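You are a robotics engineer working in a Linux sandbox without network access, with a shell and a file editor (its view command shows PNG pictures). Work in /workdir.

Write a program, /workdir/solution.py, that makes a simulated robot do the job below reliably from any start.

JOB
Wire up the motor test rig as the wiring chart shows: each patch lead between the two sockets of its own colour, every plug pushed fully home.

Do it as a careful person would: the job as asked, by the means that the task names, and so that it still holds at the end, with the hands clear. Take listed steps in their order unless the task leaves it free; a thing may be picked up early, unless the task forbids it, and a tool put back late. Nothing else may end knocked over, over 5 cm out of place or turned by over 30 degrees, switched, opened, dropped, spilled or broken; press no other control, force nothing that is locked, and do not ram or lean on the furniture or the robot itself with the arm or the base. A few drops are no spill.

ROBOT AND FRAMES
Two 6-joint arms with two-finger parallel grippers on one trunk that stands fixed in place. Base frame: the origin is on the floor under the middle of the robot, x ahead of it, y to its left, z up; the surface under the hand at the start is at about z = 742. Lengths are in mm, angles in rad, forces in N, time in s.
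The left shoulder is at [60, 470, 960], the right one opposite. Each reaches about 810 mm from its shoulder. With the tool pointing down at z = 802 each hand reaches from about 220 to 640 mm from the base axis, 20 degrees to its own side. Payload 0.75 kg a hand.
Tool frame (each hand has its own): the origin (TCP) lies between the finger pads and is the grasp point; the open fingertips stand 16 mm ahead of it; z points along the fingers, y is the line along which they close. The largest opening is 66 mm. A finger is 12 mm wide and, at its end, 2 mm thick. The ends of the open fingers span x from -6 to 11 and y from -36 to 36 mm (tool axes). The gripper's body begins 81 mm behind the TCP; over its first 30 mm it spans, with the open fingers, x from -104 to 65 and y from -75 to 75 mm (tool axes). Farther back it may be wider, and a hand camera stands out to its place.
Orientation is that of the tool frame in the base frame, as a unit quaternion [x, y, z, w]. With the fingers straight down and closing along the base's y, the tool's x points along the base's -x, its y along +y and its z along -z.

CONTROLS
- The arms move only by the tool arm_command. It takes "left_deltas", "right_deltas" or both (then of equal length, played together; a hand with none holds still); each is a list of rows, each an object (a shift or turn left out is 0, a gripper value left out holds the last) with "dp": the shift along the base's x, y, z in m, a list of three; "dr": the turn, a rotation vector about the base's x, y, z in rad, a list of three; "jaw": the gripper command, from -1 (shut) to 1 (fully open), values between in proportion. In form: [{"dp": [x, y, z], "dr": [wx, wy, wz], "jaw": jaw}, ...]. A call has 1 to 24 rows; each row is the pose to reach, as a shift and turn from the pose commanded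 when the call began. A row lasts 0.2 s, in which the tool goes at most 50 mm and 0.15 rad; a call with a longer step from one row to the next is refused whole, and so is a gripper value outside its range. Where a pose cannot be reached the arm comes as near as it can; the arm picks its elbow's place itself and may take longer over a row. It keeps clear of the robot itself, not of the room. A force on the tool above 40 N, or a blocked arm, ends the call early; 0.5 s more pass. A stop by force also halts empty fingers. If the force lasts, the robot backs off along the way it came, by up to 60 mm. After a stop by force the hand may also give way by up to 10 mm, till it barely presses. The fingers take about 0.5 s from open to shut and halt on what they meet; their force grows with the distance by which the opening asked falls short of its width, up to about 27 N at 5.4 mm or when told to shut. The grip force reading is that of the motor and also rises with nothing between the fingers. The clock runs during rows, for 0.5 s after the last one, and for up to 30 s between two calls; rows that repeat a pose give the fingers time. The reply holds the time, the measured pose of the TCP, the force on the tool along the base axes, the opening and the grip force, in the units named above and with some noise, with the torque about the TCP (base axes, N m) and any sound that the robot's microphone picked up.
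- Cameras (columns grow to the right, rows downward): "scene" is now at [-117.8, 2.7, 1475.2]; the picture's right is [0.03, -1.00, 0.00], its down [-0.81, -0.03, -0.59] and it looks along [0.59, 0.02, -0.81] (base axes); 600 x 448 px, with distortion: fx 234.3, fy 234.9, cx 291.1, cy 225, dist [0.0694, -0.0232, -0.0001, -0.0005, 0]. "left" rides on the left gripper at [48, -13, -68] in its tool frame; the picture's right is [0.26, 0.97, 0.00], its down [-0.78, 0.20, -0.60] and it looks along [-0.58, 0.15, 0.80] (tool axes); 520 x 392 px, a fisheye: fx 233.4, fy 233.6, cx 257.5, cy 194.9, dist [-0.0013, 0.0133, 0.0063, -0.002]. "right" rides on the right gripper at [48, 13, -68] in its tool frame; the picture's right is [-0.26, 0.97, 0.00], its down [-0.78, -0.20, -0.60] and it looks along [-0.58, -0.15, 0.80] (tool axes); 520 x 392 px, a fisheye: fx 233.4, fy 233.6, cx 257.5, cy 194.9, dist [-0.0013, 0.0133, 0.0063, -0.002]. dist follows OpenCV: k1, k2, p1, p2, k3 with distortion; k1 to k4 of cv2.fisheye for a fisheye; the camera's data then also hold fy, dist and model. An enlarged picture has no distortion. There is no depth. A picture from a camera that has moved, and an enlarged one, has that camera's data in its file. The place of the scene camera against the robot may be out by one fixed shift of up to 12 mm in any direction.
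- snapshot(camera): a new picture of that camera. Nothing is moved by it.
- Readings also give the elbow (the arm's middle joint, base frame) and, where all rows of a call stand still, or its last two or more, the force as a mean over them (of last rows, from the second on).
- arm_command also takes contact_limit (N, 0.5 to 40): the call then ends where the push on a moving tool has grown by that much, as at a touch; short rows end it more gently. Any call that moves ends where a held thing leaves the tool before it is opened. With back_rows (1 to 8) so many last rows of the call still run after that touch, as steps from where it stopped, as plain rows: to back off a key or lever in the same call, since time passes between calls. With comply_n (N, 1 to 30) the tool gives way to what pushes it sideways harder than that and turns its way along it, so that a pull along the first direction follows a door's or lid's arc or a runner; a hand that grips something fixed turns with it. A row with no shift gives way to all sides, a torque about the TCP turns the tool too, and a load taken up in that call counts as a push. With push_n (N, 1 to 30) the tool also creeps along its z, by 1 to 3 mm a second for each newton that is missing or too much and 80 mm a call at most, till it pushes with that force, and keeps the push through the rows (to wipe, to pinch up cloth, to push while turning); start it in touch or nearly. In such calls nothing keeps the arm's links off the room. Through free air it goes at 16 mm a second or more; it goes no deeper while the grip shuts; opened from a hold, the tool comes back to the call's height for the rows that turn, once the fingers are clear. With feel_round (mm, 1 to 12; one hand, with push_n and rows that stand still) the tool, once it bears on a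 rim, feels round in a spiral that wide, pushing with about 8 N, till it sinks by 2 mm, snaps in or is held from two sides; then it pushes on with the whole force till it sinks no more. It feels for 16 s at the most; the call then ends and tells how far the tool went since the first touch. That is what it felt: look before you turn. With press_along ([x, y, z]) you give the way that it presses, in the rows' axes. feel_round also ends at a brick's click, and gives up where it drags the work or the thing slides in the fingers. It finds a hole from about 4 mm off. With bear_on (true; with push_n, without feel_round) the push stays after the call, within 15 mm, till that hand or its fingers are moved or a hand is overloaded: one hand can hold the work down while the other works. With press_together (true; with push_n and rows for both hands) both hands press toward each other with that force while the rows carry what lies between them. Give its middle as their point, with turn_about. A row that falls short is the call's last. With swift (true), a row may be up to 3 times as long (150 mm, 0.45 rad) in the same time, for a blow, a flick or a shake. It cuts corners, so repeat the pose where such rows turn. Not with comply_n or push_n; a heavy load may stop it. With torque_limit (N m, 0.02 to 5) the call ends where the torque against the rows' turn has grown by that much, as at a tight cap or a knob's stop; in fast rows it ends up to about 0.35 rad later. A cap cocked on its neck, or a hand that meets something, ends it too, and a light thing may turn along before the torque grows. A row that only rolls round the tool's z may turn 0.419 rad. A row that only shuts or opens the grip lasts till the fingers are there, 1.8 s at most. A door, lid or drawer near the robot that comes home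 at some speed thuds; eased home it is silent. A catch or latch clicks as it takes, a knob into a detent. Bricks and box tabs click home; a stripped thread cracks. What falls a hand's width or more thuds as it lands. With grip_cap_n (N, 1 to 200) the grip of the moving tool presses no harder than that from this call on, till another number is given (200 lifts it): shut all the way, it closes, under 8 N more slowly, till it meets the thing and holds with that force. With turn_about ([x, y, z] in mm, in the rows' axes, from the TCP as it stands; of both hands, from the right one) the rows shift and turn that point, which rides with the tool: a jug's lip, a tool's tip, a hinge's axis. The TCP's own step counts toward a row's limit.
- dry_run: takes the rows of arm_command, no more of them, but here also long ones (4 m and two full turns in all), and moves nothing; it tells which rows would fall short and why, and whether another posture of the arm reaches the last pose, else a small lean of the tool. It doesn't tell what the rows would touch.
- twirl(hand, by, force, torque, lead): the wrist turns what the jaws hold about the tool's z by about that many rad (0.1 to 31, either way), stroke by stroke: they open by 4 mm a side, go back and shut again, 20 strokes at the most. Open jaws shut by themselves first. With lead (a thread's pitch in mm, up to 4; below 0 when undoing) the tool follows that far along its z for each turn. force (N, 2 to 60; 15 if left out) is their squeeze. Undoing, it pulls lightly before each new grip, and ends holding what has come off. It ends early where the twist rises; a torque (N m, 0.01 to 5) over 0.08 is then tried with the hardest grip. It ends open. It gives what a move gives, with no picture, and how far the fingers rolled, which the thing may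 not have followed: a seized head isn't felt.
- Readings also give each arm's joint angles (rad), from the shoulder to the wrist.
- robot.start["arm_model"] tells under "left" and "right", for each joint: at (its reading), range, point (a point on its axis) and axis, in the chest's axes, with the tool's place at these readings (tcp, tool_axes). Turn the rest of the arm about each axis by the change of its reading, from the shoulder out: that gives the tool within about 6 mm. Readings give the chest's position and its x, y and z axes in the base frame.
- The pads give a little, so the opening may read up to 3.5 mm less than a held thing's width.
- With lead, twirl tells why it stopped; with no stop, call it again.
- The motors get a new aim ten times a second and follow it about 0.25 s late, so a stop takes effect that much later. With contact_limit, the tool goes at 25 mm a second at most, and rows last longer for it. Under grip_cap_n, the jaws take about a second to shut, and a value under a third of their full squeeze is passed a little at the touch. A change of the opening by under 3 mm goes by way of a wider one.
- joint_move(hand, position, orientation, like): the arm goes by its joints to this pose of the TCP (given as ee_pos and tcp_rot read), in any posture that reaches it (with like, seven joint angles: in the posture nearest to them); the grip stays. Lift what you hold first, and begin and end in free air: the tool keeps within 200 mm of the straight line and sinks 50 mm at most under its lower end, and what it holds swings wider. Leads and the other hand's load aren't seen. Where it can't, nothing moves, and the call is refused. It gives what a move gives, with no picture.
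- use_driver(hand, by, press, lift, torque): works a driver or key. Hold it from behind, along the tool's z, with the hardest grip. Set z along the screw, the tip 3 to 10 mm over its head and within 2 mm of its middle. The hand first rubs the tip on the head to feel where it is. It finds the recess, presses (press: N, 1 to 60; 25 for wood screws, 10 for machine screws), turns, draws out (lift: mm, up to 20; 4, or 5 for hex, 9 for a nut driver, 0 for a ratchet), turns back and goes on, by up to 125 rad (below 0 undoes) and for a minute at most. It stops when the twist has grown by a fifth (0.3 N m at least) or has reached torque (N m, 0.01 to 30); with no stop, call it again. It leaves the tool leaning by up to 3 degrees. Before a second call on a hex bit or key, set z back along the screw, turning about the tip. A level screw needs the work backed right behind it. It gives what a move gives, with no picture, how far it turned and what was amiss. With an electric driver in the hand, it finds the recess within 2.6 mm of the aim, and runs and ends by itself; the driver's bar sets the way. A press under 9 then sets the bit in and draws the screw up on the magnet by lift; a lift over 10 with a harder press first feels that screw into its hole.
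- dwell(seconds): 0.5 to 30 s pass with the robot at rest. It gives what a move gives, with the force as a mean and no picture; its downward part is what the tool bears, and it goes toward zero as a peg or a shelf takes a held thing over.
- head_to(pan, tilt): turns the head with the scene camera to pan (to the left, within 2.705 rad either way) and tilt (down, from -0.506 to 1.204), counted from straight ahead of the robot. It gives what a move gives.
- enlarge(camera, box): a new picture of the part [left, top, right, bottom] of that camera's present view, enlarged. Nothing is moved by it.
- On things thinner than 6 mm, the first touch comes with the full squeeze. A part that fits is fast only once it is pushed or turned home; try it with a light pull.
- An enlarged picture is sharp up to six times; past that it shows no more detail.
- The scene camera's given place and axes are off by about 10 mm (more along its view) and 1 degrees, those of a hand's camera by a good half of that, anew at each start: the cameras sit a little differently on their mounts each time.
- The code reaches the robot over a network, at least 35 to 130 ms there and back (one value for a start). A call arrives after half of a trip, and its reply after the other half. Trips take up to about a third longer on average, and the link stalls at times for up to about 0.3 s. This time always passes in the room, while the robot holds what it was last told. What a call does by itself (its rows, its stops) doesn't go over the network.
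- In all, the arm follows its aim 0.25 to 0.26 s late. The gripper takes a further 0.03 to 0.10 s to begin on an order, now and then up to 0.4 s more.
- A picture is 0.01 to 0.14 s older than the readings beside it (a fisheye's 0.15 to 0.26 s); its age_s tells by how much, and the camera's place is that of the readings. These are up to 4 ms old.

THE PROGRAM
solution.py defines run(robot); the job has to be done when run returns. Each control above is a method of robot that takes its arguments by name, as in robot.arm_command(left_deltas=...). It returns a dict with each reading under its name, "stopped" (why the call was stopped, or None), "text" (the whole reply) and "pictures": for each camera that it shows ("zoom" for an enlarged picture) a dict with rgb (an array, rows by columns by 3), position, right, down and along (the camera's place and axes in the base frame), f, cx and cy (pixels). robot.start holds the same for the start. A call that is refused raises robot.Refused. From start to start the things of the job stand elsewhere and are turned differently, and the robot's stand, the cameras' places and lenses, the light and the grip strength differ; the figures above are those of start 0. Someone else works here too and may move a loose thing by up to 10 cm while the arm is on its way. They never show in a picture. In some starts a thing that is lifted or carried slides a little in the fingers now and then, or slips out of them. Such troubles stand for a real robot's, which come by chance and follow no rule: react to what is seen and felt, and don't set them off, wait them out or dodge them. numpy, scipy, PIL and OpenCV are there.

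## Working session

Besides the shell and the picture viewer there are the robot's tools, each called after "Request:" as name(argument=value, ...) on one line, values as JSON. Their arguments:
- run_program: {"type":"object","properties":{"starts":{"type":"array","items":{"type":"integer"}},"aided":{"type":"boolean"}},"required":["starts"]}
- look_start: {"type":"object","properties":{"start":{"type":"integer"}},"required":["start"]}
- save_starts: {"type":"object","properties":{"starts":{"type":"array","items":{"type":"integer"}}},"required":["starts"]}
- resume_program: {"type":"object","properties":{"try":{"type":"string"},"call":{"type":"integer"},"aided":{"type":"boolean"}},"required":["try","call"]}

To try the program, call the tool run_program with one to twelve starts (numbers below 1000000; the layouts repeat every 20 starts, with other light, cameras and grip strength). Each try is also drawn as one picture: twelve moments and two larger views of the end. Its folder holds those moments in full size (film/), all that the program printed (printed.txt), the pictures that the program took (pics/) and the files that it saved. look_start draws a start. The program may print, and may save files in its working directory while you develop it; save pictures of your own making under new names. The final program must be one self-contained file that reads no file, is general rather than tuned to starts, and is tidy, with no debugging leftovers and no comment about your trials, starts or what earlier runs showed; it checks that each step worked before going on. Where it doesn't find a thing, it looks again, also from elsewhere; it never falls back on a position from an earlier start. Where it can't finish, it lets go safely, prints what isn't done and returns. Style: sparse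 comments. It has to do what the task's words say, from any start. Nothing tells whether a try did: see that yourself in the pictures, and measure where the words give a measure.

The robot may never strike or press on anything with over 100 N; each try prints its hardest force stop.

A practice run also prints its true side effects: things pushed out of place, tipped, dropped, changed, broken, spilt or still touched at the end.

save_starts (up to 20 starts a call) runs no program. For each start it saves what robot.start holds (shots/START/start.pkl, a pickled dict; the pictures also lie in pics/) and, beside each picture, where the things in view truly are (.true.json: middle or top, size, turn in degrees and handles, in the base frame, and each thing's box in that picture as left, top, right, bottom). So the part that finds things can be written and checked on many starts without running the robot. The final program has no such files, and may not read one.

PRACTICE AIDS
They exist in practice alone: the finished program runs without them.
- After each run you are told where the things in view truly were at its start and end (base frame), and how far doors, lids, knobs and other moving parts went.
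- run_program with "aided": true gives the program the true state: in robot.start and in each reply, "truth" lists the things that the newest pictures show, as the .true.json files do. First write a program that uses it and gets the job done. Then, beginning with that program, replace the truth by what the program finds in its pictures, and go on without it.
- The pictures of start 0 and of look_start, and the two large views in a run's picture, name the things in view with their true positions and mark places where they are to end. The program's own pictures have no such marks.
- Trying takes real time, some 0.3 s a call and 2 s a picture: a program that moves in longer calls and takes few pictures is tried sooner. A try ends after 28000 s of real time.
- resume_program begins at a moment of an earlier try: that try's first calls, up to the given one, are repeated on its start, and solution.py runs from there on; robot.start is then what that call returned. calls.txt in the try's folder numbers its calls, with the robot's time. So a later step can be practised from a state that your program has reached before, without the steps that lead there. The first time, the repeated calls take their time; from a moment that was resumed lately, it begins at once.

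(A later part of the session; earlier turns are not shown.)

View /workdir/view/lay0.png

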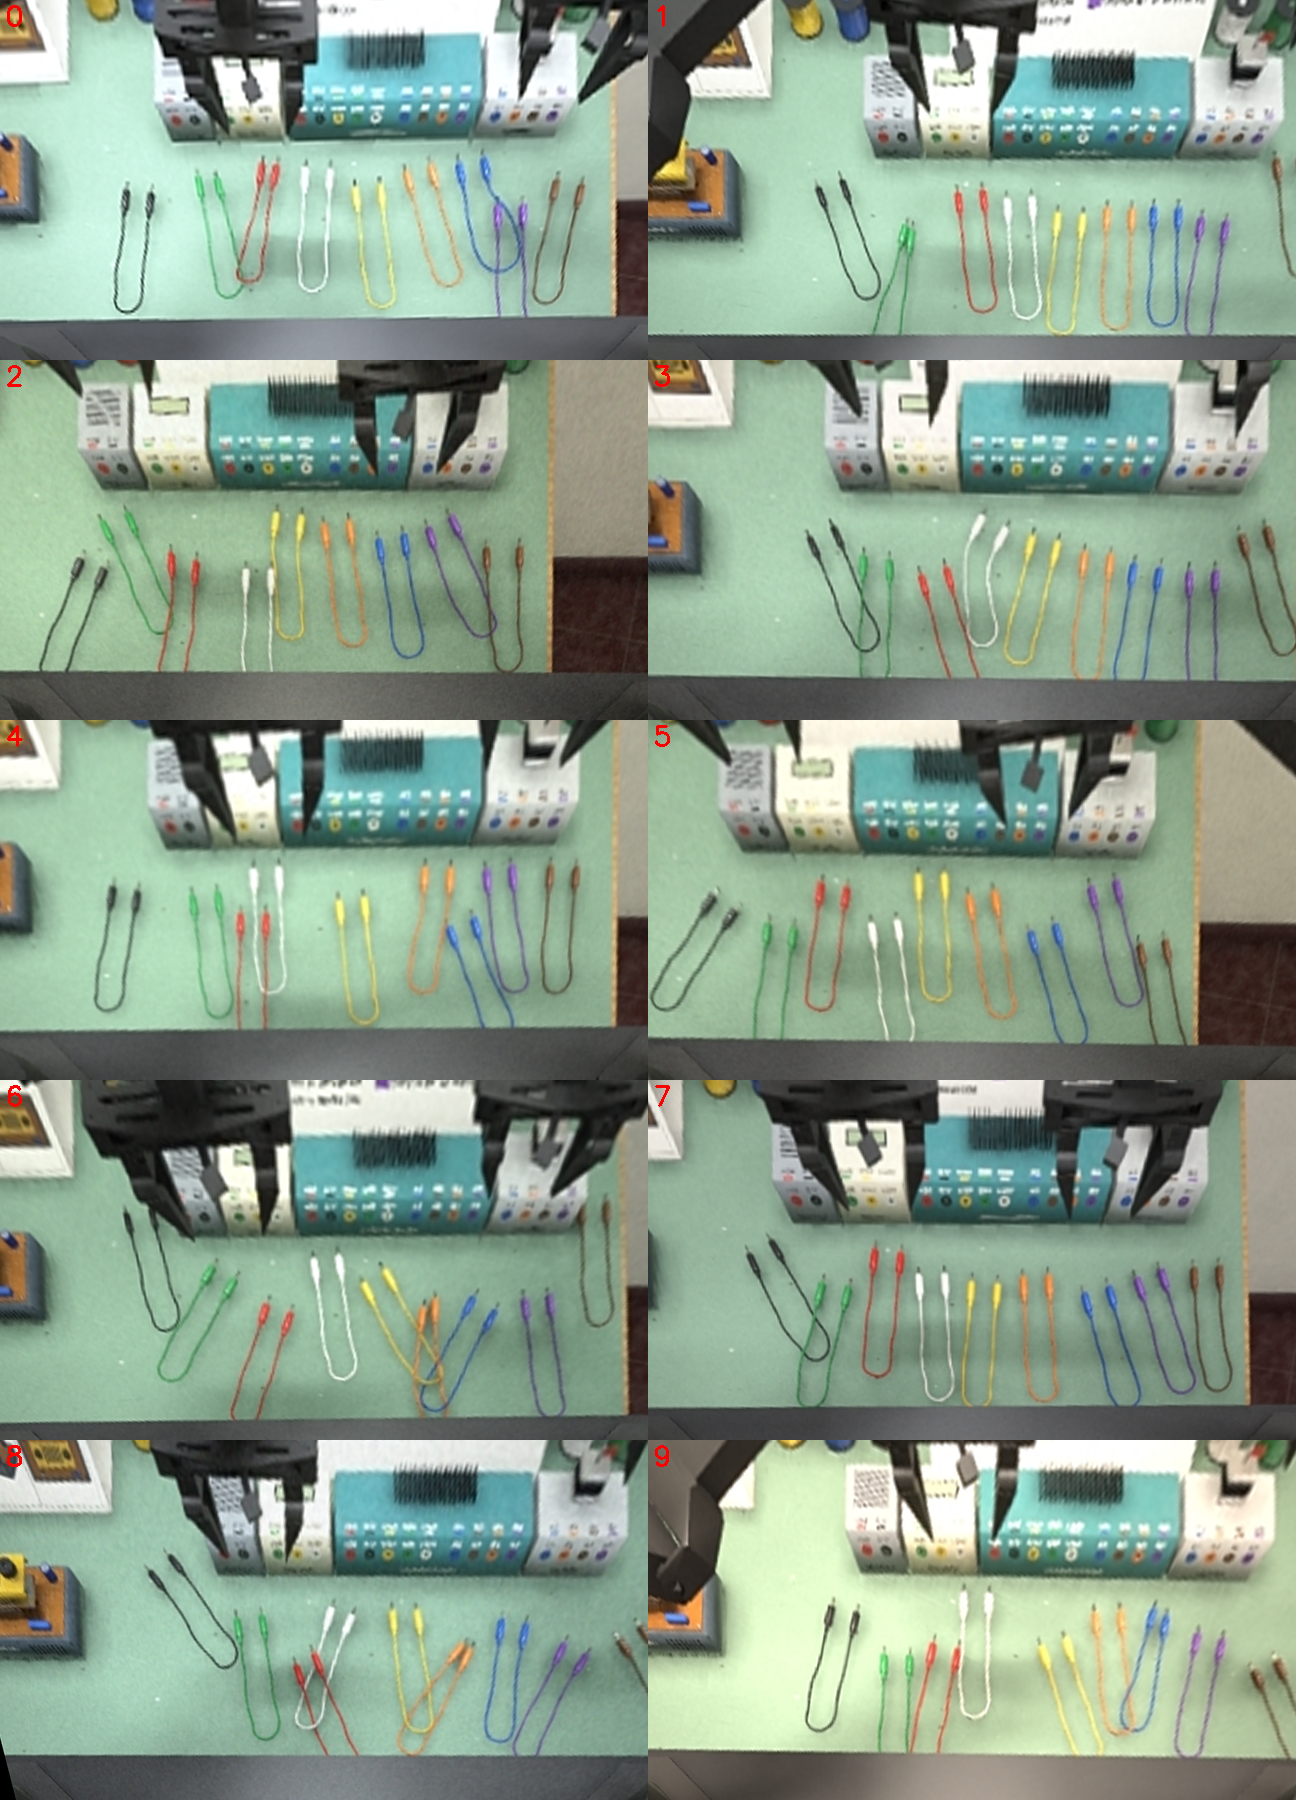

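View /workdir/view/lay1.png

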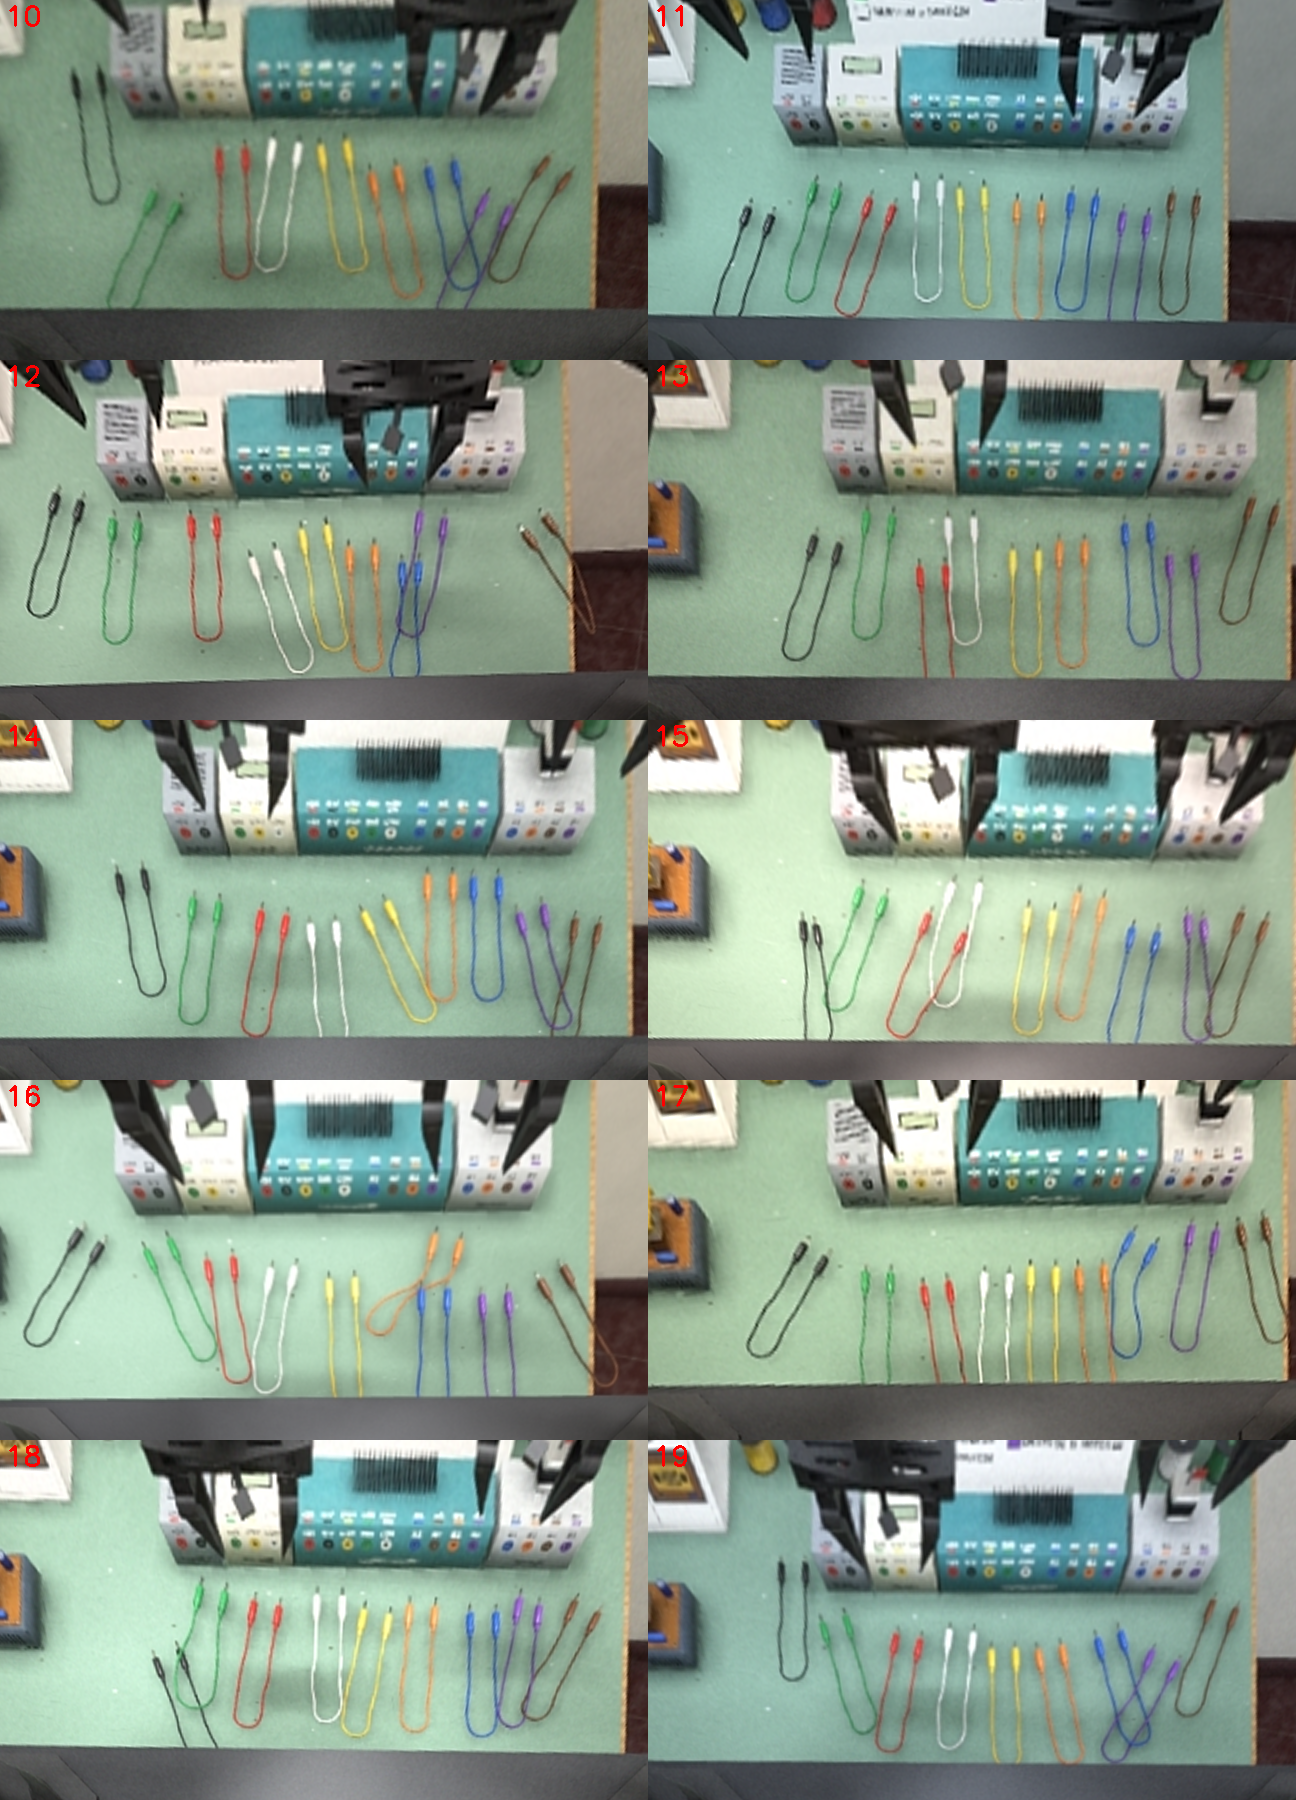

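```bash
cd /workdir; cat > solution.py <<'EOF'
import numpy as np, time, os, pickle
from scipy.spatial.transform import Rotation as Rot
np.set_printoptions(precision=2, suppress=True, linewidth=200)
def ori(yaw, tilt):
    return Rot.from_euler('z', yaw, degrees=True) * Rot.from_euler('y', -tilt, degrees=True) * Rot.from_quat([0, 1, 0, 0])
def run(robot):
    print(os.getcwd(), os.listdir('.'))
    st = {'r': robot.start}
    def pose(h):
        r = st['r']; return np.array(r[h + '_ee_pos']), Rot.from_quat(r[h + '_tcp_rot'])
    def go(h, p, R, jaw=None, **kw):
        p0, R0 = pose(h)
        dp = np.array(p) - p0; dr = (R * R0.inv()).as_rotvec()
        n = int(max(np.linalg.norm(dp) / 35, np.linalg.norm(dr) / 0.12)) + 1
        rows = [dict(dp=list(dp * (i + 1) / n / 1000), dr=list(dr * (i + 1) / n)) for i in range(n)]
        if jaw is not None:
            for r in rows: r['jaw'] = jaw
        t = time.time()
        st['r'] = robot.arm_command(**{h + '_deltas': rows}, **kw)
        p1, R1 = pose(h)
        print(h, 'to', np.array(p), 'err', p1 - p, np.degrees((R1 * R.inv()).as_rotvec()), 'n', n, 'real', round(time.time() - t, 2), list(st['r'].get('pictures', {})))
    def snap(c):
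        t = time.time(); r = robot.snapshot(camera=c); print('snap', round(time.time() - t, 2), list(r), [(x['name'], x['centre']) for x in r.get('truth', [])] if isinstance(r.get('truth'), list) else r.get('truth')); return r
    def zoom(c, b):
        t = time.time(); r = robot.enlarge(camera=c, box=b); print('zoom', round(time.time() - t, 2), {k: (v if k != 'rgb' else v.shape) for k, v in r['pictures']['zoom'].items()}); return r
    go('left', [420, 150, 850], ori(0, 25))
    print(st['r']['text'])
    go('left', [420, 150, 850], ori(0, 25))
    r = snap('left'); print(r['text'])
    go('left', [450, 150, 800], ori(0, 25), jaw=-0.3)
    go('left', [450, 150, 800], ori(0, 25))
    snap('left')
    r = zoom('left', [130, 100, 330, 300]); print(r['text'])
    zoom('left', [160, 160, 260, 260])
    go('left', [430, 67, 790], ori(0, 25))
    snap('left')
    zoom('left', [130, 50, 330, 250])
    go('right', [420, -200, 820], ori(0, 25))
    go('right', [420, -200, 820], ori(0, 25))
    snap('right')
    snap('scene')
    zoom('scene', [220, 150, 400, 280])
    zoom('scene', [220, 170, 310, 230])
EOF
```

```text
(no output)
```

Request:
run_program(starts=[0], aided=true)

```text
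start 0: the program ran to its end; ended at 9 s after 17 calls; force stops 0; side effects: none; picture: runs/002_start0/film.png
truly, at the start (base frame, mm): red patch lead middle [354.0, 150.0, 746.0]; red plug middle [465.0, 140.0, 748.0], turned -100.0 degrees; red plug middle [463.0, 117.0, 748.0], turned -102.0 degrees; black patch lead middle [308.0, 363.0, 744.0]; black plug middle [423.0, 370.0, 748.0], turned -97.0 degrees; black plug middle [417.0, 328.0, 748.0], turned -97.0 degrees; yellow patch lead middle [313.0, -54.0, 744.0]; yellow plug middle [422.0, -19.0, 748.0], turned -83.0 degrees; yellow plug middle [427.0, -61.0, 748.0], turned -83.0 degrees; green patch lead middle [333.0, 207.0, 745.0]; green plug middle [444.0, 245.0, 748.0], turned -80.0 degrees; green plug middle [441.0, 212.0, 748.0], turned -75.0 degrees; white patch lead middle [342.0, 52.0, 744.0]; white plug middle [456.0, 67.0, 748.0], turned -93.0 degrees; white plug middle [453.0, 25.0, 748.0], turned -93.0 degrees; blue patch lead middle [361.0, -247.0, 748.0]
truly, at the end (base frame, mm): red patch lead middle [354.0, 150.0, 746.0]; red plug middle [465.0, 140.0, 748.0], turned -100.0 degrees; red plug middle [463.0, 117.0, 748.0], turned -102.0 degrees; black patch lead middle [308.0, 363.0, 744.0]; black plug middle [423.0, 370.0, 748.0], turned -97.0 degrees; black plug middle [417.0, 328.0, 748.0], turned -97.0 degrees; yellow patch lead middle [313.0, -54.0, 744.0]; yellow plug middle [422.0, -19.0, 748.0], turned -83.0 degrees; yellow plug middle [427.0, -61.0, 748.0], turned -83.0 degrees; green patch lead middle [333.0, 207.0, 745.0]; green plug middle [444.0, 245.0, 748.0], turned -80.0 degrees; green plug middle [441.0, 212.0, 748.0], turned -75.0 degrees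; white patch lead middle [342.0, 52.0, 744.0]; white plug middle [456.0, 67.0, 748.0], turned -93.0 degrees; white plug middle [453.0, 25.0, 748.0], turned -93.0 degrees; blue patch lead middle [361.0, -247.0, 748.0]
('white patch lead', [342.0, 52.0, 744.0]), ('white plug', [456.0, 67.0, 748.0]), ('white plug', [453.0, 25.0, 748.0]), ('blue patch lead', [361.0, -247.0, 748.0])]
zoom 0.9 {'position': array([361.3,  55.7, 830.5]), 'right': array([-0.23,  0.97, -0.1 ]), 'down': array([0.45, 0.2 , 0.87]), 'along': array([ 0.86,  0.15, -0.48]), 'f': 481.1, 'cx': 341.4, 'cy': 389.3, 'age_s': 0.185, 'rgb': (520, 520, 3)}
right to [ 420 -200  820] err [ 1.3 -1.7  4.1] [ 0.24 -0.18 -0.53] n 6 real 1.2 []
right to [ 420 -200  820] err [-0.3 -0.2 -0.5] [-0.1  -0.29  0.45] n 1 real 0.62 []
snap 1.51 ['stopped', 'text', 'taken', 'truth', 'pictures'] [('red patch lead', [354.0, 150.0, 746.0]), ('red plug', [465.0, 140.0, 748.0]), ('red plug', [463.0, 117.0, 748.0]), ('black patch lead', [308.0, 363.0, 744.0]), ('black plug', [423.0, 370.0, 748.0]), ('black plug', [417.0, 328.0, 748.0]), ('yellow patch lead', [313.0, -54.0, 744.0]), ('yellow plug', [422.0, -19.0, 748.0]), ('yellow plug', [427.0, -61.0, 748.0]), ('green patch lead', [333.0, 207.0, 745.0]), ('green plug', [444.0, 245.0, 748.0]), ('green plug', [441.0, 212.0, 748.0]), ('white patch lead', [342.0, 52.0, 744.0]), ('white plug', [456.0, 67.0, 748.0]), ('white plug', [453.0, 25.0, 748.0]), ('blue patch lead', [361.0, -247.0, 748.0])]
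snap 0.74 ['stopped', 'text', 'taken', 'truth', 'pictures'] [('red patch lead', [354.0, 150.0, 746.0]), ('red plug', [465.0, 140.0, 748.0]), ('red plug', [463.0, 117.0, 748.0]), ('black patch lead', [308.0, 363.0, 744.0]), ('black plug', [423.0, 370.0, 748.0]), ('black plug', [417.0, 328.0, 748.0]), ('yellow patch lead', [313.0, -54.0, 744.0]), ('yellow plug', [422.0, -19.0, 748.0]), ('yellow plug', [427.0, -61.0, 748.0]), ('green patch lead', [333.0, 207.0, 745.0]), ('green plug', [444.0, 245.0, 748.0]), ('green plug', [441.0, 212.0, 748.0]), ('white patch lead', [342.0, 52.0, 744.0]), ('white plug', [456.0, 67.0, 748.0]), ('white plug', [453.0, 25.0, 748.0]), ('blue patch lead', [361.0, -247.0, 748.0])]
zoom 0.75 {'position': array([-117.8,    2.7, 1475.2]), 'right': array([ 0.03, -1.  ,  0.  ]), 'down': array([-0.81, -0.03, -0.59]), 'along': array([ 0.59,  0.02, -0.81]), 'f': 789.3, 'cx': 237.7, 'cy': 256.3, 'age_s': 0.033, 'rgb': (447, 600, 3)}
zoom 0.73 {'position': array([-117.8,    2.7, 1475.2]), 'right': array([ 0.03, -1.  ,  0.  ]), 'down': array([-0.81, -0.03, -0.59]), 'along': array([ 0.59,  0.02, -0.81]), 'f': 1570.7, 'cx': 473.3, 'cy': 389.7, 'age_s': 0.046, 'rgb': (447, 600, 3)}
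```

```bash
cd /workdir; ls -R runs/002_start0; cut -c1-400 runs/002_start0/printed.txt | head -90; cat runs/002_start0/calls.txt | cut -c1-300
```

```text
runs/002_start0:
calls.txt
film
film.png
pics
printed.txt
solution.py

runs/002_start0/film:
00_0s.png
01_0s.png
02_6s.png
03_6s.png
04_6s.png
05_6s.png
06_9s.png
07_9s.png
08_9s.png
09_9s.png
10_9s.png
11_9s.png

runs/002_start0/pics:
000_left.json
000_left.png
000_right.json
000_right.png
000_scene.json
000_scene.png
003_left.json
003_left.png
006_left.json
006_left.png
007_zoom.json
007_zoom.png
008_zoom.json
008_zoom.png
011_left.json
011_left.png
012_zoom.json
012_zoom.png
015_right.json
015_right.png
016_scene.json
016_scene.png
017_zoom.json
017_zoom.png
018_zoom.json
018_zoom.png
/workdir/runs/002_start0 ['.link', 'solution.py', 'printed.txt', 'pics']
left to [420 150 850] err [-3.3 -1.1  6.7] [-0.49  0.04 -0.46] n 5 real 1.19 []
clock: 1.6
left_ee_pos: [416.7, 148.9, 856.7]
left_tcp_rot: [0.003, 0.976, -0.005, 0.216]
left_wrist_force: [0.4, -1.4, 2.3]
left_ft_torque: [0.03, 0.04, -0.05]
left_finger_gap: 65.9
left_gripper_force: 0.1
left_joint angles: [0.864, 0.412, 0.0, 1.773, -0.494, 0.719, 1.192]
left_elbow: [174.1, 337.0, 1211.0]
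right_ee_pos: [350.8, -226.1, 1011.6]
right_tcp_rot: [-0.002, 1.0, -0.006, -0.007]
right_wrist_force: [2.4, 1.8, 0.8]
right_ft_torque: [-0.05, 0.02, -0.03]
right_finger_gap: 65.9
right_gripper_force: 0.0
right_joint angles: [0.698, 0.091, 0.0, 1.621, 0.0, 1.449, 0.693]
right_elbow: [126.1, -415.0, 1253.0]
left joints allow a turn about the tool's z of: [4.189, -1.745]
chest position: [-0.0, 0.1, 959.9]
chest axes: [[1.0, 0.0, 0.0], [0.0, 1.0, 0.0], [0.0, 0.0, 1.0]]
head pan, tilt: [0.031, 0.941]
left to [420 150 850] err [-0.2  1.1 -2.7] [ 0.07 -0.07 -0.34] n 1 real 0.59 []
snap 1.5 ['stopped', 'text', 'taken', 'truth', 'pictures'] [('red patch lead', [354.0, 150.0, 746.0]), ('red plug', [465.0, 140.0, 748.0]), ('red plug', [463.0, 117.0, 748.0]), ('black patch lead', [308.0, 363.0, 744.0]), ('black plug', [423.0, 370.0, 748.0]), ('black plug', [417.0, 328.0, 748.0]), ('yellow patch lead', [313.0, -54.0, 744.0]), ('yellow plug', [422.0, -19.0, 748.0]), ('yellow plug'
taken
left to [450 150 800] err [-3.4  4.2 -2.9] [ 0.47  0.51 -0.01] n 2 real 0.72 []
left to [450 150 800] err [ 2.  -0.2 -0.3] [-0.07 -0.18  0.34] n 1 real 0.6 []
snap 1.11 ['stopped', 'text', 'taken', 'truth', 'pictures'] [('red patch lead', [354.0, 150.0, 746.0]), ('red plug', [465.0, 140.0, 748.0]), ('red plug', [463.0, 117.0, 748.0]), ('black patch lead', [308.0, 363.0, 744.0]), ('black plug', [423.0, 370.0, 748.0]), ('black plug', [417.0, 328.0, 748.0]), ('yellow patch lead', [313.0, -54.0, 744.0]), ('yellow plug', [422.0, -19.0, 748.0]), ('yellow plug
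zoom 1.04 {'position': array([380.7, 136.5, 840.6]), 'right': array([-0.24,  0.97, -0.11]), 'down': array([0.45, 0.21, 0.87]), 'along': array([ 0.86,  0.16, -0.48]), 'f': 508.3, 'cx': 339.1, 'cy': 244.5, 'age_s': 0.156, 'rgb': (520, 520, 3)}
2.18 times; it has an f, cx and cy of its own
zoom 0.84 {'position': array([380.7, 136.4, 840.6]), 'right': array([-0.24,  0.97, -0.11]), 'down': array([0.45, 0.21, 0.87]), 'along': array([ 0.86,  0.16, -0.48]), 'f': 1112.7, 'cx': 507.7, 'cy': 179.4, 'age_s': 0.169, 'rgb': (520, 520, 3)}
left to [430  67 790] err [ 2.1  1.7 -0.5] [ 0.14 -0.07 -0.09] n 3 real 0.85 []
snap 1.15 ['stopped', 'text', 'taken', 'truth', 'pictures'] [('red patch lead', [354.0, 150.0, 746.0]), ('red plug', [465.0, 140.0, 748.0]), ('red plug', [463.0, 117.0, 748.0]), ('black patch lead', [308.0, 363.0, 744.0]), ('black plug', [423.0, 370.0, 748.0]), ('black plug', [417.0, 328.0, 748.0]), ('yellow patch lead', [313.0, -54.0, 744.0]), ('yellow plug', [422.0, -19.0, 748.0]), ('yellow plug
zoom 0.9 {'position': array([361.3,  55.7, 830.5]), 'right': array([-0.23,  0.97, -0.1 ]), 'down': array([0.45, 0.2 , 0.87]), 'along': array([ 0.86,  0.15, -0.48]), 'f': 481.1, 'cx': 341.4, 'cy': 389.3, 'age_s': 0.185, 'rgb': (520, 520, 3)}
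right to [ 420 -200  820] err [ 1.3 -1.7  4.1] [ 0.24 -0.18 -0.53] n 6 real 1.2 []
right to [ 420 -200  820] err [-0.3 -0.2 -0.5] [-0.1  -0.29  0.45] n 1 real 0.62 []
snap 1.51 ['stopped', 'text', 'taken', 'truth', 'pictures'] [('red patch lead', [354.0, 150.0, 746.0]), ('red plug', [465.0, 140.0, 748.0]), ('red plug', [463.0, 117.0, 748.0]), ('black patch lead', [308.0, 363.0, 744.0]), ('black plug', [423.0, 370.0, 748.0]), ('black plug', [417.0, 328.0, 748.0]), ('yellow patch lead', [313.0, -54.0, 744.0]), ('yellow plug', [422.0, -19.0, 748.0]), ('yellow plug
snap 0.74 ['stopped', 'text', 'taken', 'truth', 'pictures'] [('red patch lead', [354.0, 150.0, 746.0]), ('red plug', [465.0, 140.0, 748.0]), ('red plug', [463.0, 117.0, 748.0]), ('black patch lead', [308.0, 363.0, 744.0]), ('black plug', [423.0, 370.0, 748.0]), ('black plug', [417.0, 328.0, 748.0]), ('yellow patch lead', [313.0, -54.0, 744.0]), ('yellow plug', [422.0, -19.0, 748.0]), ('yellow plug
zoom 0.75 {'position': array([-117.8,    2.7, 1475.2]), 'right': array([ 0.03, -1.  ,  0.  ]), 'down': array([-0.81, -0.03, -0.59]), 'along': array([ 0.59,  0.02, -0.81]), 'f': 789.3, 'cx': 237.7, 'cy': 256.3, 'age_s': 0.033, 'rgb': (447, 600, 3)}
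zoom 0.73 {'position': array([-117.8,    2.7, 1475.2]), 'right': array([ 0.03, -1.  ,  0.  ]), 'down': array([-0.81, -0.03, -0.59]), 'along': array([ 0.59,  0.02, -0.81]), 'f': 1570.7, 'cx': 473.3, 'cy': 389.7, 'age_s': 0.046, 'rgb': (447, 600, 3)}
1 1.6 s arm_command
2 2.3 s arm_command
3 2.4 s snapshot
4 3.4 s arm_command
5 4.2 s arm_command
6 4.2 s snapshot
7 4.3 s enlarge
8 4.4 s enlarge
9 5.5 s arm_command
10 5.6 s snapshot
11 5.7 s enlarge
12 7.5 s arm_command
13 8.4 s arm_command
14 8.4 s snapshot
15 8.5 s snapshot
16 8.6 s enlarge
17 8.7 s enlarge
```

```bash
cd /workdir; cat > sheet.py <<'EOF'
import sys, cv2, numpy as np
def sheet(files, out, cols=3, size=520, rot=False):
    ims=[]
    for f in files:
        im=cv2.imread(f) if isinstance(f,str) else f
        if rot: im=cv2.rotate(im,cv2.ROTATE_180)
        s=size/max(im.shape[:2]); im=cv2.resize(im,None,fx=s,fy=s,interpolation=cv2.INTER_AREA if s<1 else cv2.INTER_CUBIC)
        if isinstance(f,str): cv2.putText(im,f.split('/')[-1][:-4],(4,16),0,0.5,(0,0,255),1,cv2.LINE_AA)
        ims.append(im)
    rows=[]
    for i in range(0,len(ims),cols):
        r=ims[i:i+cols]; h=max(x.shape[0] for x in r)
        c=np.zeros((h,size*cols,3),np.uint8)
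        for j,x in enumerate(r): c[:x.shape[0],j*size:j*size+x.shape[1]]=x
        rows.append(c)
    cv2.imwrite(out,np.vstack(rows))
if __name__=='__main__':
    sheet(sys.argv[4:],sys.argv[1],int(sys.argv[2]),abs(int(sys.argv[3])),int(sys.argv[3])<0)
EOF
P=runs/002_start0/pics; python3 sheet.py view/a.png 3 -520 $P/003_left.png $P/006_left.png $P/011_left.png $P/007_zoom.png $P/008_zoom.png $P/012_zoom.png $P/015_right.png; python3 sheet.py view/b.png 2 600  $P/017_zoom.png $P/018_zoom.png runs/002_start0/film/11_9s.png $P/016_scene.png
```

```text
(no output)
```

View /workdir/view/a.png

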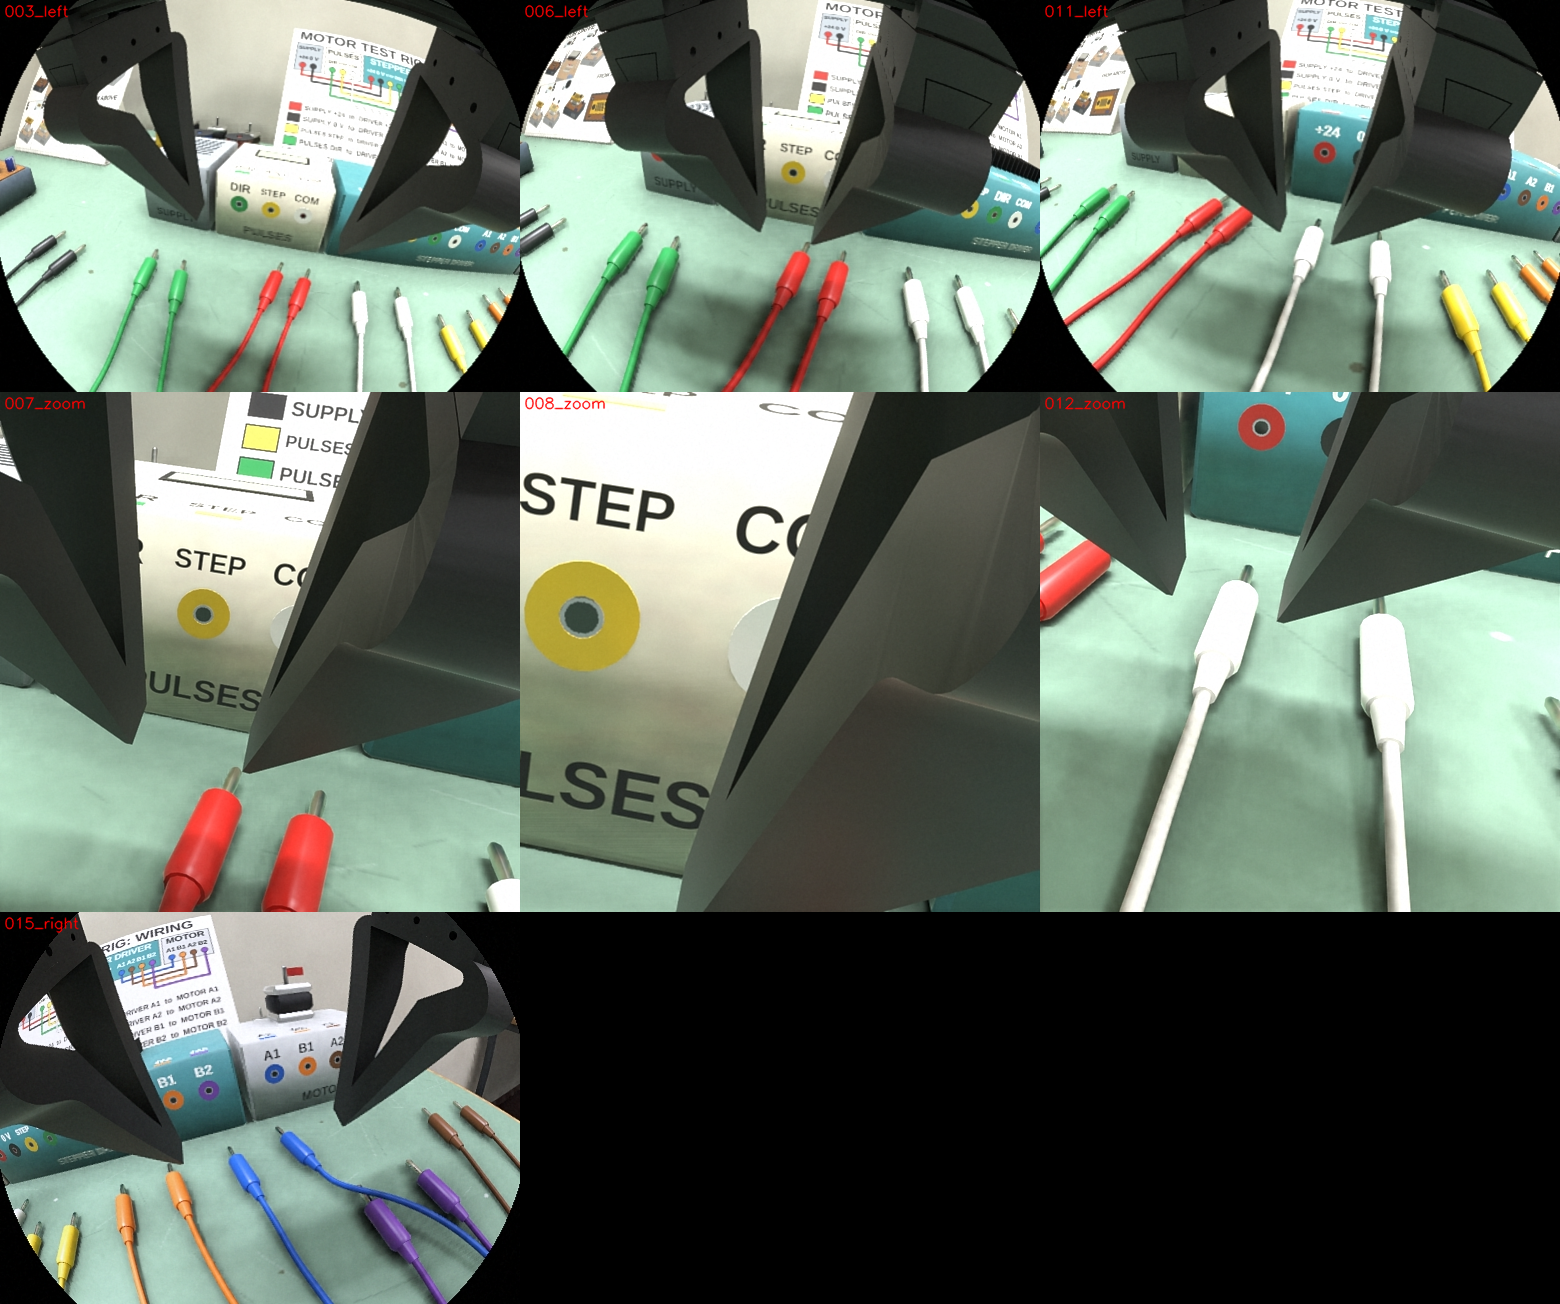

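View /workdir/view/b.png

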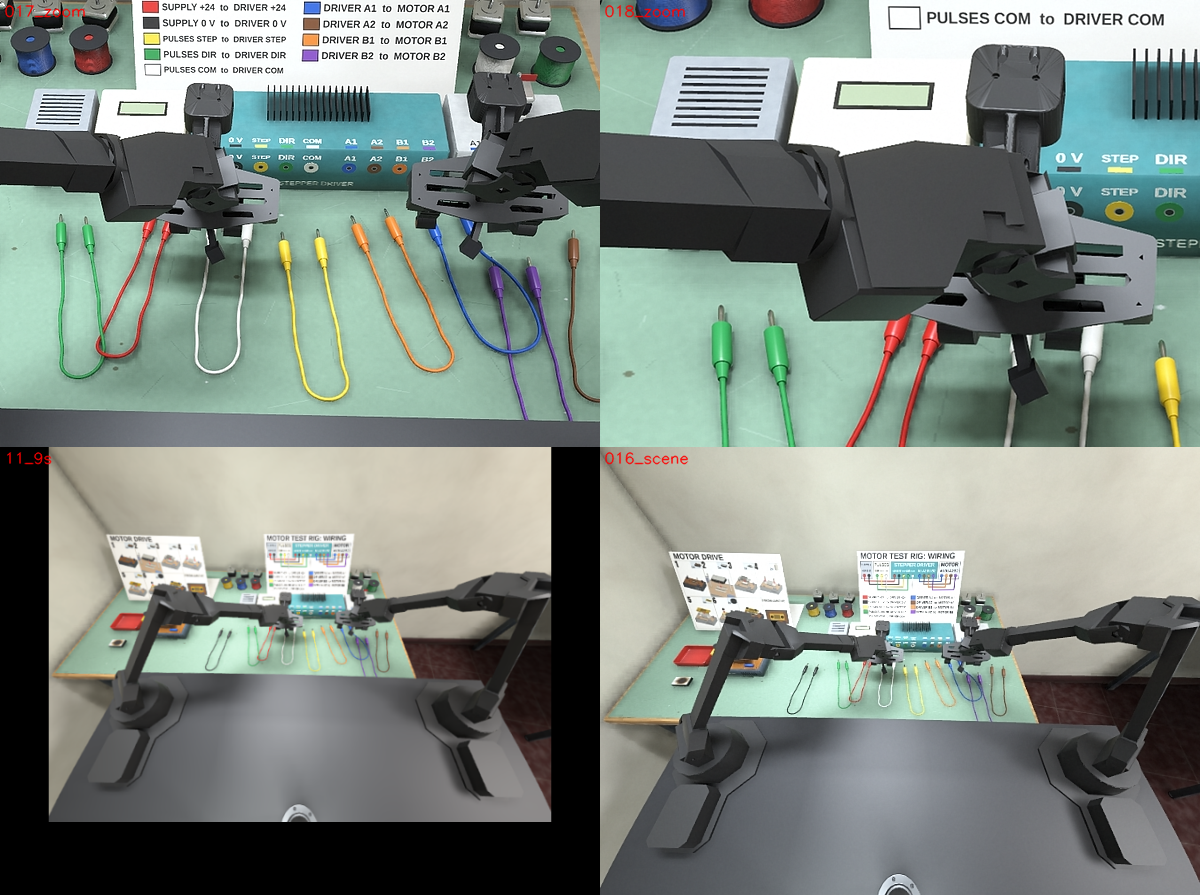

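```bash
mkdir -p /workdir/dev; cd /workdir; cat > dev/ex.py <<'EOF'
import numpy as np, time, os, pickle
from scipy.spatial.transform import Rotation as Rot
np.set_printoptions(precision=2, suppress=True, linewidth=200)
def ori(yaw, tilt):
    return Rot.from_euler('z', yaw, degrees=True) * Rot.from_euler('y', -tilt, degrees=True) * Rot.from_quat([0, 1, 0, 0])
class Ex:
    def __init__(s, robot):
        s.robot = robot; s.r = robot.start; s.log = []
        s.cmd = {h: s.pose(h) for h in ('left', 'right')}
    def pose(s, h):
        return np.array(s.r[h + '_ee_pos']), Rot.from_quat(s.r[h + '_tcp_rot'])
    def rows(s, h, ps, jaw=None, tag='', **kw):
        p0, R0 = s.cmd[h]
        rows = [dict(dp=list((np.array(p) - p0) / 1000), dr=list((R * R0.inv()).as_rotvec())) for p, R in ps]
        if jaw is not None:
            for r in rows: r['jaw'] = jaw
        s.r = s.robot.arm_command(**{h + '_deltas': rows}, **kw)
        s.cmd[h] = (np.array(ps[-1][0], float), ps[-1][1])
        p1, R1 = s.pose(h); p, R = s.cmd[h]
        print(tag, h, 't', s.r['clock'], 'cmd', p, 'err', p1 - p, np.degrees((R1 * R.inv()).as_rotvec()), 'F', s.r[h + '_wrist_force'], 'gap', s.r[h + '_finger_gap'], s.r[h + '_gripper_force'], s.r['stopped'] or '')
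        s.log.append(('move', h, p, R.as_quat(), {k: v for k, v in s.r.items() if k != 'pictures'}))
        return s.r
    def go(s, h, p, R=None, jaw=None, step=35, tail=[], **kw):
        p0, R0 = s.cmd[h]
        R = R0 if R is None else R
        dp = np.array(p) - p0; dr = (R * R0.inv()).as_rotvec()
        n = int(max(np.linalg.norm(dp) / step, np.linalg.norm(dr) / 0.12)) + 1
        ps = [(p0 + dp * (i + 1) / n, Rot.from_rotvec(dr * (i + 1) / n) * R0) for i in range(n)]
        ps += [(np.array(p) + np.array(t), R) for t in tail]
        return s.rows(h, ps, jaw, **kw)
    def snap(s, c):
        p = s.robot.snapshot(camera=c)['pictures'][c]; s.log.append(('snap', c, p, {k: v for k, v in s.r.items() if k != 'pictures'})); return p
    def zoom(s, c, b):
        p = s.robot.enlarge(camera=c, box=[int(v) for v in b])['pictures']['zoom']; s.log.append(('zoom', c, p, {k: v for k, v in s.r.items() if k != 'pictures'})); return p
    def save(s):
        pickle.dump(s.log, open('log.pkl', 'wb'))
EOF
cat > solution.py <<'EOF'
import sys; sys.path.insert(0, '/workdir/dev')
from ex import *
def run(robot):
    e = Ex(robot)
    e.go('left', [330, 480, 950], ori(0, 25))
    e.go('right', [330, -480, 950], ori(0, 25))
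    e.snap('scene')
    for u in (220, 280, 340):
        e.zoom('scene', [u, 160, u + 90, 227])
    e.zoom('scene', [180, 150, 420, 290])
    # friction tests
    P = np.array([470., 130, 800])
    e.go('left', P + [-30, 0, 50], ori(0, 25), jaw=1)
    e.go('left', P)
    e.robot.dwell(seconds=1)
    e.go('left', P, tag='hold')
    for ax in range(3):
        d = np.zeros(3); d[ax] = 1
        for k in [1, 2, 3, 4, 5, 6, 5, 4, 3, 2, 1, 0, -1, -2, -3, -4, -5, -6, 0]:
            e.go('left', P + d * k, tag='ax%d' % ax)
    for off in ([5, 0, 0], [0, 5, 0], [0, 0, 5], [0, -5, 0], [0, 0, -3]):
        e.go('left', P + np.array(off) * 4, tag='away')
        e.go('left', P, tail=[np.array([1, 1, 1]) * a * (-1) ** i for i, a in enumerate([6, 5, 4, 3, 2, 1, 0])], tag='dither')
    e.save()
EOF
```

```text
(no output)
```

Request:
run_program(starts=[0])

```text
start 0: the program ran to its end; ended at 70 s after 78 calls; force stops 0; side effects: none; picture: runs/003_start0/film.png
truly, at the start (base frame, mm): red patch lead middle [354.0, 150.0, 746.0]; red plug middle [465.0, 140.0, 748.0], turned -100.0 degrees; red plug middle [463.0, 117.0, 748.0], turned -102.0 degrees; black patch lead middle [308.0, 363.0, 744.0]; black plug middle [423.0, 370.0, 748.0], turned -97.0 degrees; black plug middle [417.0, 328.0, 748.0], turned -97.0 degrees; yellow patch lead middle [313.0, -54.0, 744.0]; yellow plug middle [422.0, -19.0, 748.0], turned -83.0 degrees; yellow plug middle [427.0, -61.0, 748.0], turned -83.0 degrees; green patch lead middle [333.0, 207.0, 745.0]; green plug middle [444.0, 245.0, 748.0], turned -80.0 degrees; green plug middle [441.0, 212.0, 748.0], turned -75.0 degrees; white patch lead middle [342.0, 52.0, 744.0]; white plug middle [456.0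, 67.0, 748.0], turned -93.0 degrees; white plug middle [453.0, 25.0, 748.0], turned -93.0 degrees; blue patch lead middle [361.0, -247.0, 748.0]
truly, at the end (base frame, mm): red patch lead middle [354.0, 150.0, 746.0]; red plug middle [465.0, 140.0, 748.0], turned -100.0 degrees; red plug middle [463.0, 117.0, 748.0], turned -102.0 degrees; black patch lead middle [308.0, 363.0, 744.0]; black plug middle [423.0, 370.0, 748.0], turned -97.0 degrees; black plug middle [417.0, 328.0, 748.0], turned -97.0 degrees; yellow patch lead middle [313.0, -54.0, 744.0]; yellow plug middle [422.0, -19.0, 748.0], turned -83.0 degrees; yellow plug middle [427.0, -61.0, 748.0], turned -83.0 degrees; green patch lead middle [333.0, 207.0, 745.0]; green plug middle [444.0, 245.0, 748.0], turned -80.0 degrees; green plug middle [441.0, 212.0, 748.0], turned -75.0 degrees; white patch lead middle [342.0, 52.0, 744.0]; white plug middle [456.0, 67.0, 748.0], turned -93.0 degrees; white plug middle [453.0, 25.0, 748.0], turned -93.0 degrees; blue patch lead middle [361.0, -247.0, 748.0]
-4.6, -2.7] gap 65.9 0.1 
ax2 left t 47.0 cmd [470. 130. 804.] err [-5.   2.2 -6.8] [ 0.57  0.63 -0.46] F [3.1, -4.1, -2.2] gap 65.9 0.1 
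ax2 left t 47.8 cmd [470. 130. 803.] err [-4.9  2.  -5.7] [ 0.57  0.51 -0.46] F [2.8, -3.0, -2.1] gap 65.9 0.1 
ax2 left t 48.6 cmd [470. 130. 802.] err [-4.6  1.9 -4.7] [ 0.48  0.51 -0.6 ] F [1.8, -1.9, -1.5] gap 65.9 0.1 
ax2 left t 49.4 cmd [470. 130. 801.] err [-4.4  1.8 -3.6] [ 0.48  0.4  -0.6 ] F [0.7, -1.0, 0.2] gap 65.9 0.1 
ax2 left t 50.1 cmd [470. 130. 800.] err [-4.   0.8 -2.3] [ 0.15  0.18 -0.67] F [2.1, -2.4, 0.3] gap 65.9 0.0 
ax2 left t 50.9 cmd [470. 130. 799.] err [-3.9  0.9 -1.3] [ 0.24  0.18 -0.53] F [0.0, -0.2, -0.2] gap 65.9 0.1 
ax2 left t 51.7 cmd [470. 130. 798.] err [-3.7  0.6 -0.2] [ 0.15  0.04 -0.67] F [0.2, -0.5, 0.5] gap 65.9 0.1 
ax2 left t 52.5 cmd [470. 130. 797.] err [-3.5  0.5  0.8] [ 0.15  0.04 -0.67] F [-1.3, 0.5, 1.0] gap 65.9 0.0 
ax2 left t 53.2 cmd [470. 130. 796.] err [-2.9  0.2  2.2] [-0.07 -0.07 -0.72] F [0.3, 1.0, 1.1] gap 65.9 0.1 
ax2 left t 54.0 cmd [470. 130. 795.] err [-2.7  0.2  3.2] [-0.12 -0.07 -0.5 ] F [0.6, 1.2, 2.4] gap 65.9 0.0 
ax2 left t 54.8 cmd [470. 130. 794.] err [-2.6  0.1  3.8] [-0.21 -0.18 -0.63] F [-0.4, 0.3, 2.7] gap 65.9 0.0 
ax2 left t 55.5 cmd [470. 130. 800.] err [-3.5  1.2 -2.7] [ 0.07  0.18 -0.34] F [1.6, -1.6, -0.6] gap 65.9 0.1 
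away left t 56.3 cmd [490. 130. 800.] err [-5.7  4.1 -0.1] [ 0.05  0.04 -0.22] F [-4.6, 3.9, 1.6] gap 65.9 0.1 
dither left t 58.5 cmd [470. 130. 800.] err [-3.6  2.5 -5.4] [ 0.41  0.4  -0.26] F [2.2, -1.7, -1.4] gap 65.9 0.1 
away left t 59.2 cmd [470. 150. 800.] err [-3.7  1.9 -8.3] [ 0.5   0.76 -0.12] F [4.5, -4.6, -3.0] gap 65.9 0.0 
dither left t 61.4 cmd [470. 130. 800.] err [-4.7  3.7 -0.7] [ 0.21  0.18 -0.42] F [-3.7, 3.8, 0.6] gap 65.9 0.0 
away left t 62.2 cmd [470. 130. 820.] err [ -6.3   6.1 -13. ] [ 1.02  0.99 -0.36] F [-0.5, -0.3, -3.8] gap 65.9 0.0 
dither left t 64.4 cmd [470. 130. 800.] err [-2.7  1.8  1. ] [-0.04 -0.07 -0.36] F [-0.9, 0.4, 0.3] gap 65.9 0.0 
away left t 65.1 cmd [470. 110. 800.] err [-3.7  5.2 -0.5] [ 0.26  0.04 -0.65] F [-4.1, 4.5, 1.8] gap 65.9 0.0 
dither left t 67.3 cmd [470. 130. 800.] err [-3.2  2.9 -6.6] [ 0.41  0.4  -0.26] F [3.2, -2.8, -2.3] gap 65.9 0.1 
away left t 68.1 cmd [470. 130. 788.] err [-1.4  0.7  4.3] [-0.26 -0.29 -0.41] F [1.0, -1.5, 2.2] gap 65.9 0.1 
dither left t 70.3 cmd [470. 130. 800.] err [-4.1  3.9 -6.4] [ 0.55  0.51 -0.35] F [1.6, -0.7, -1.6] gap 65.9 0.0
```

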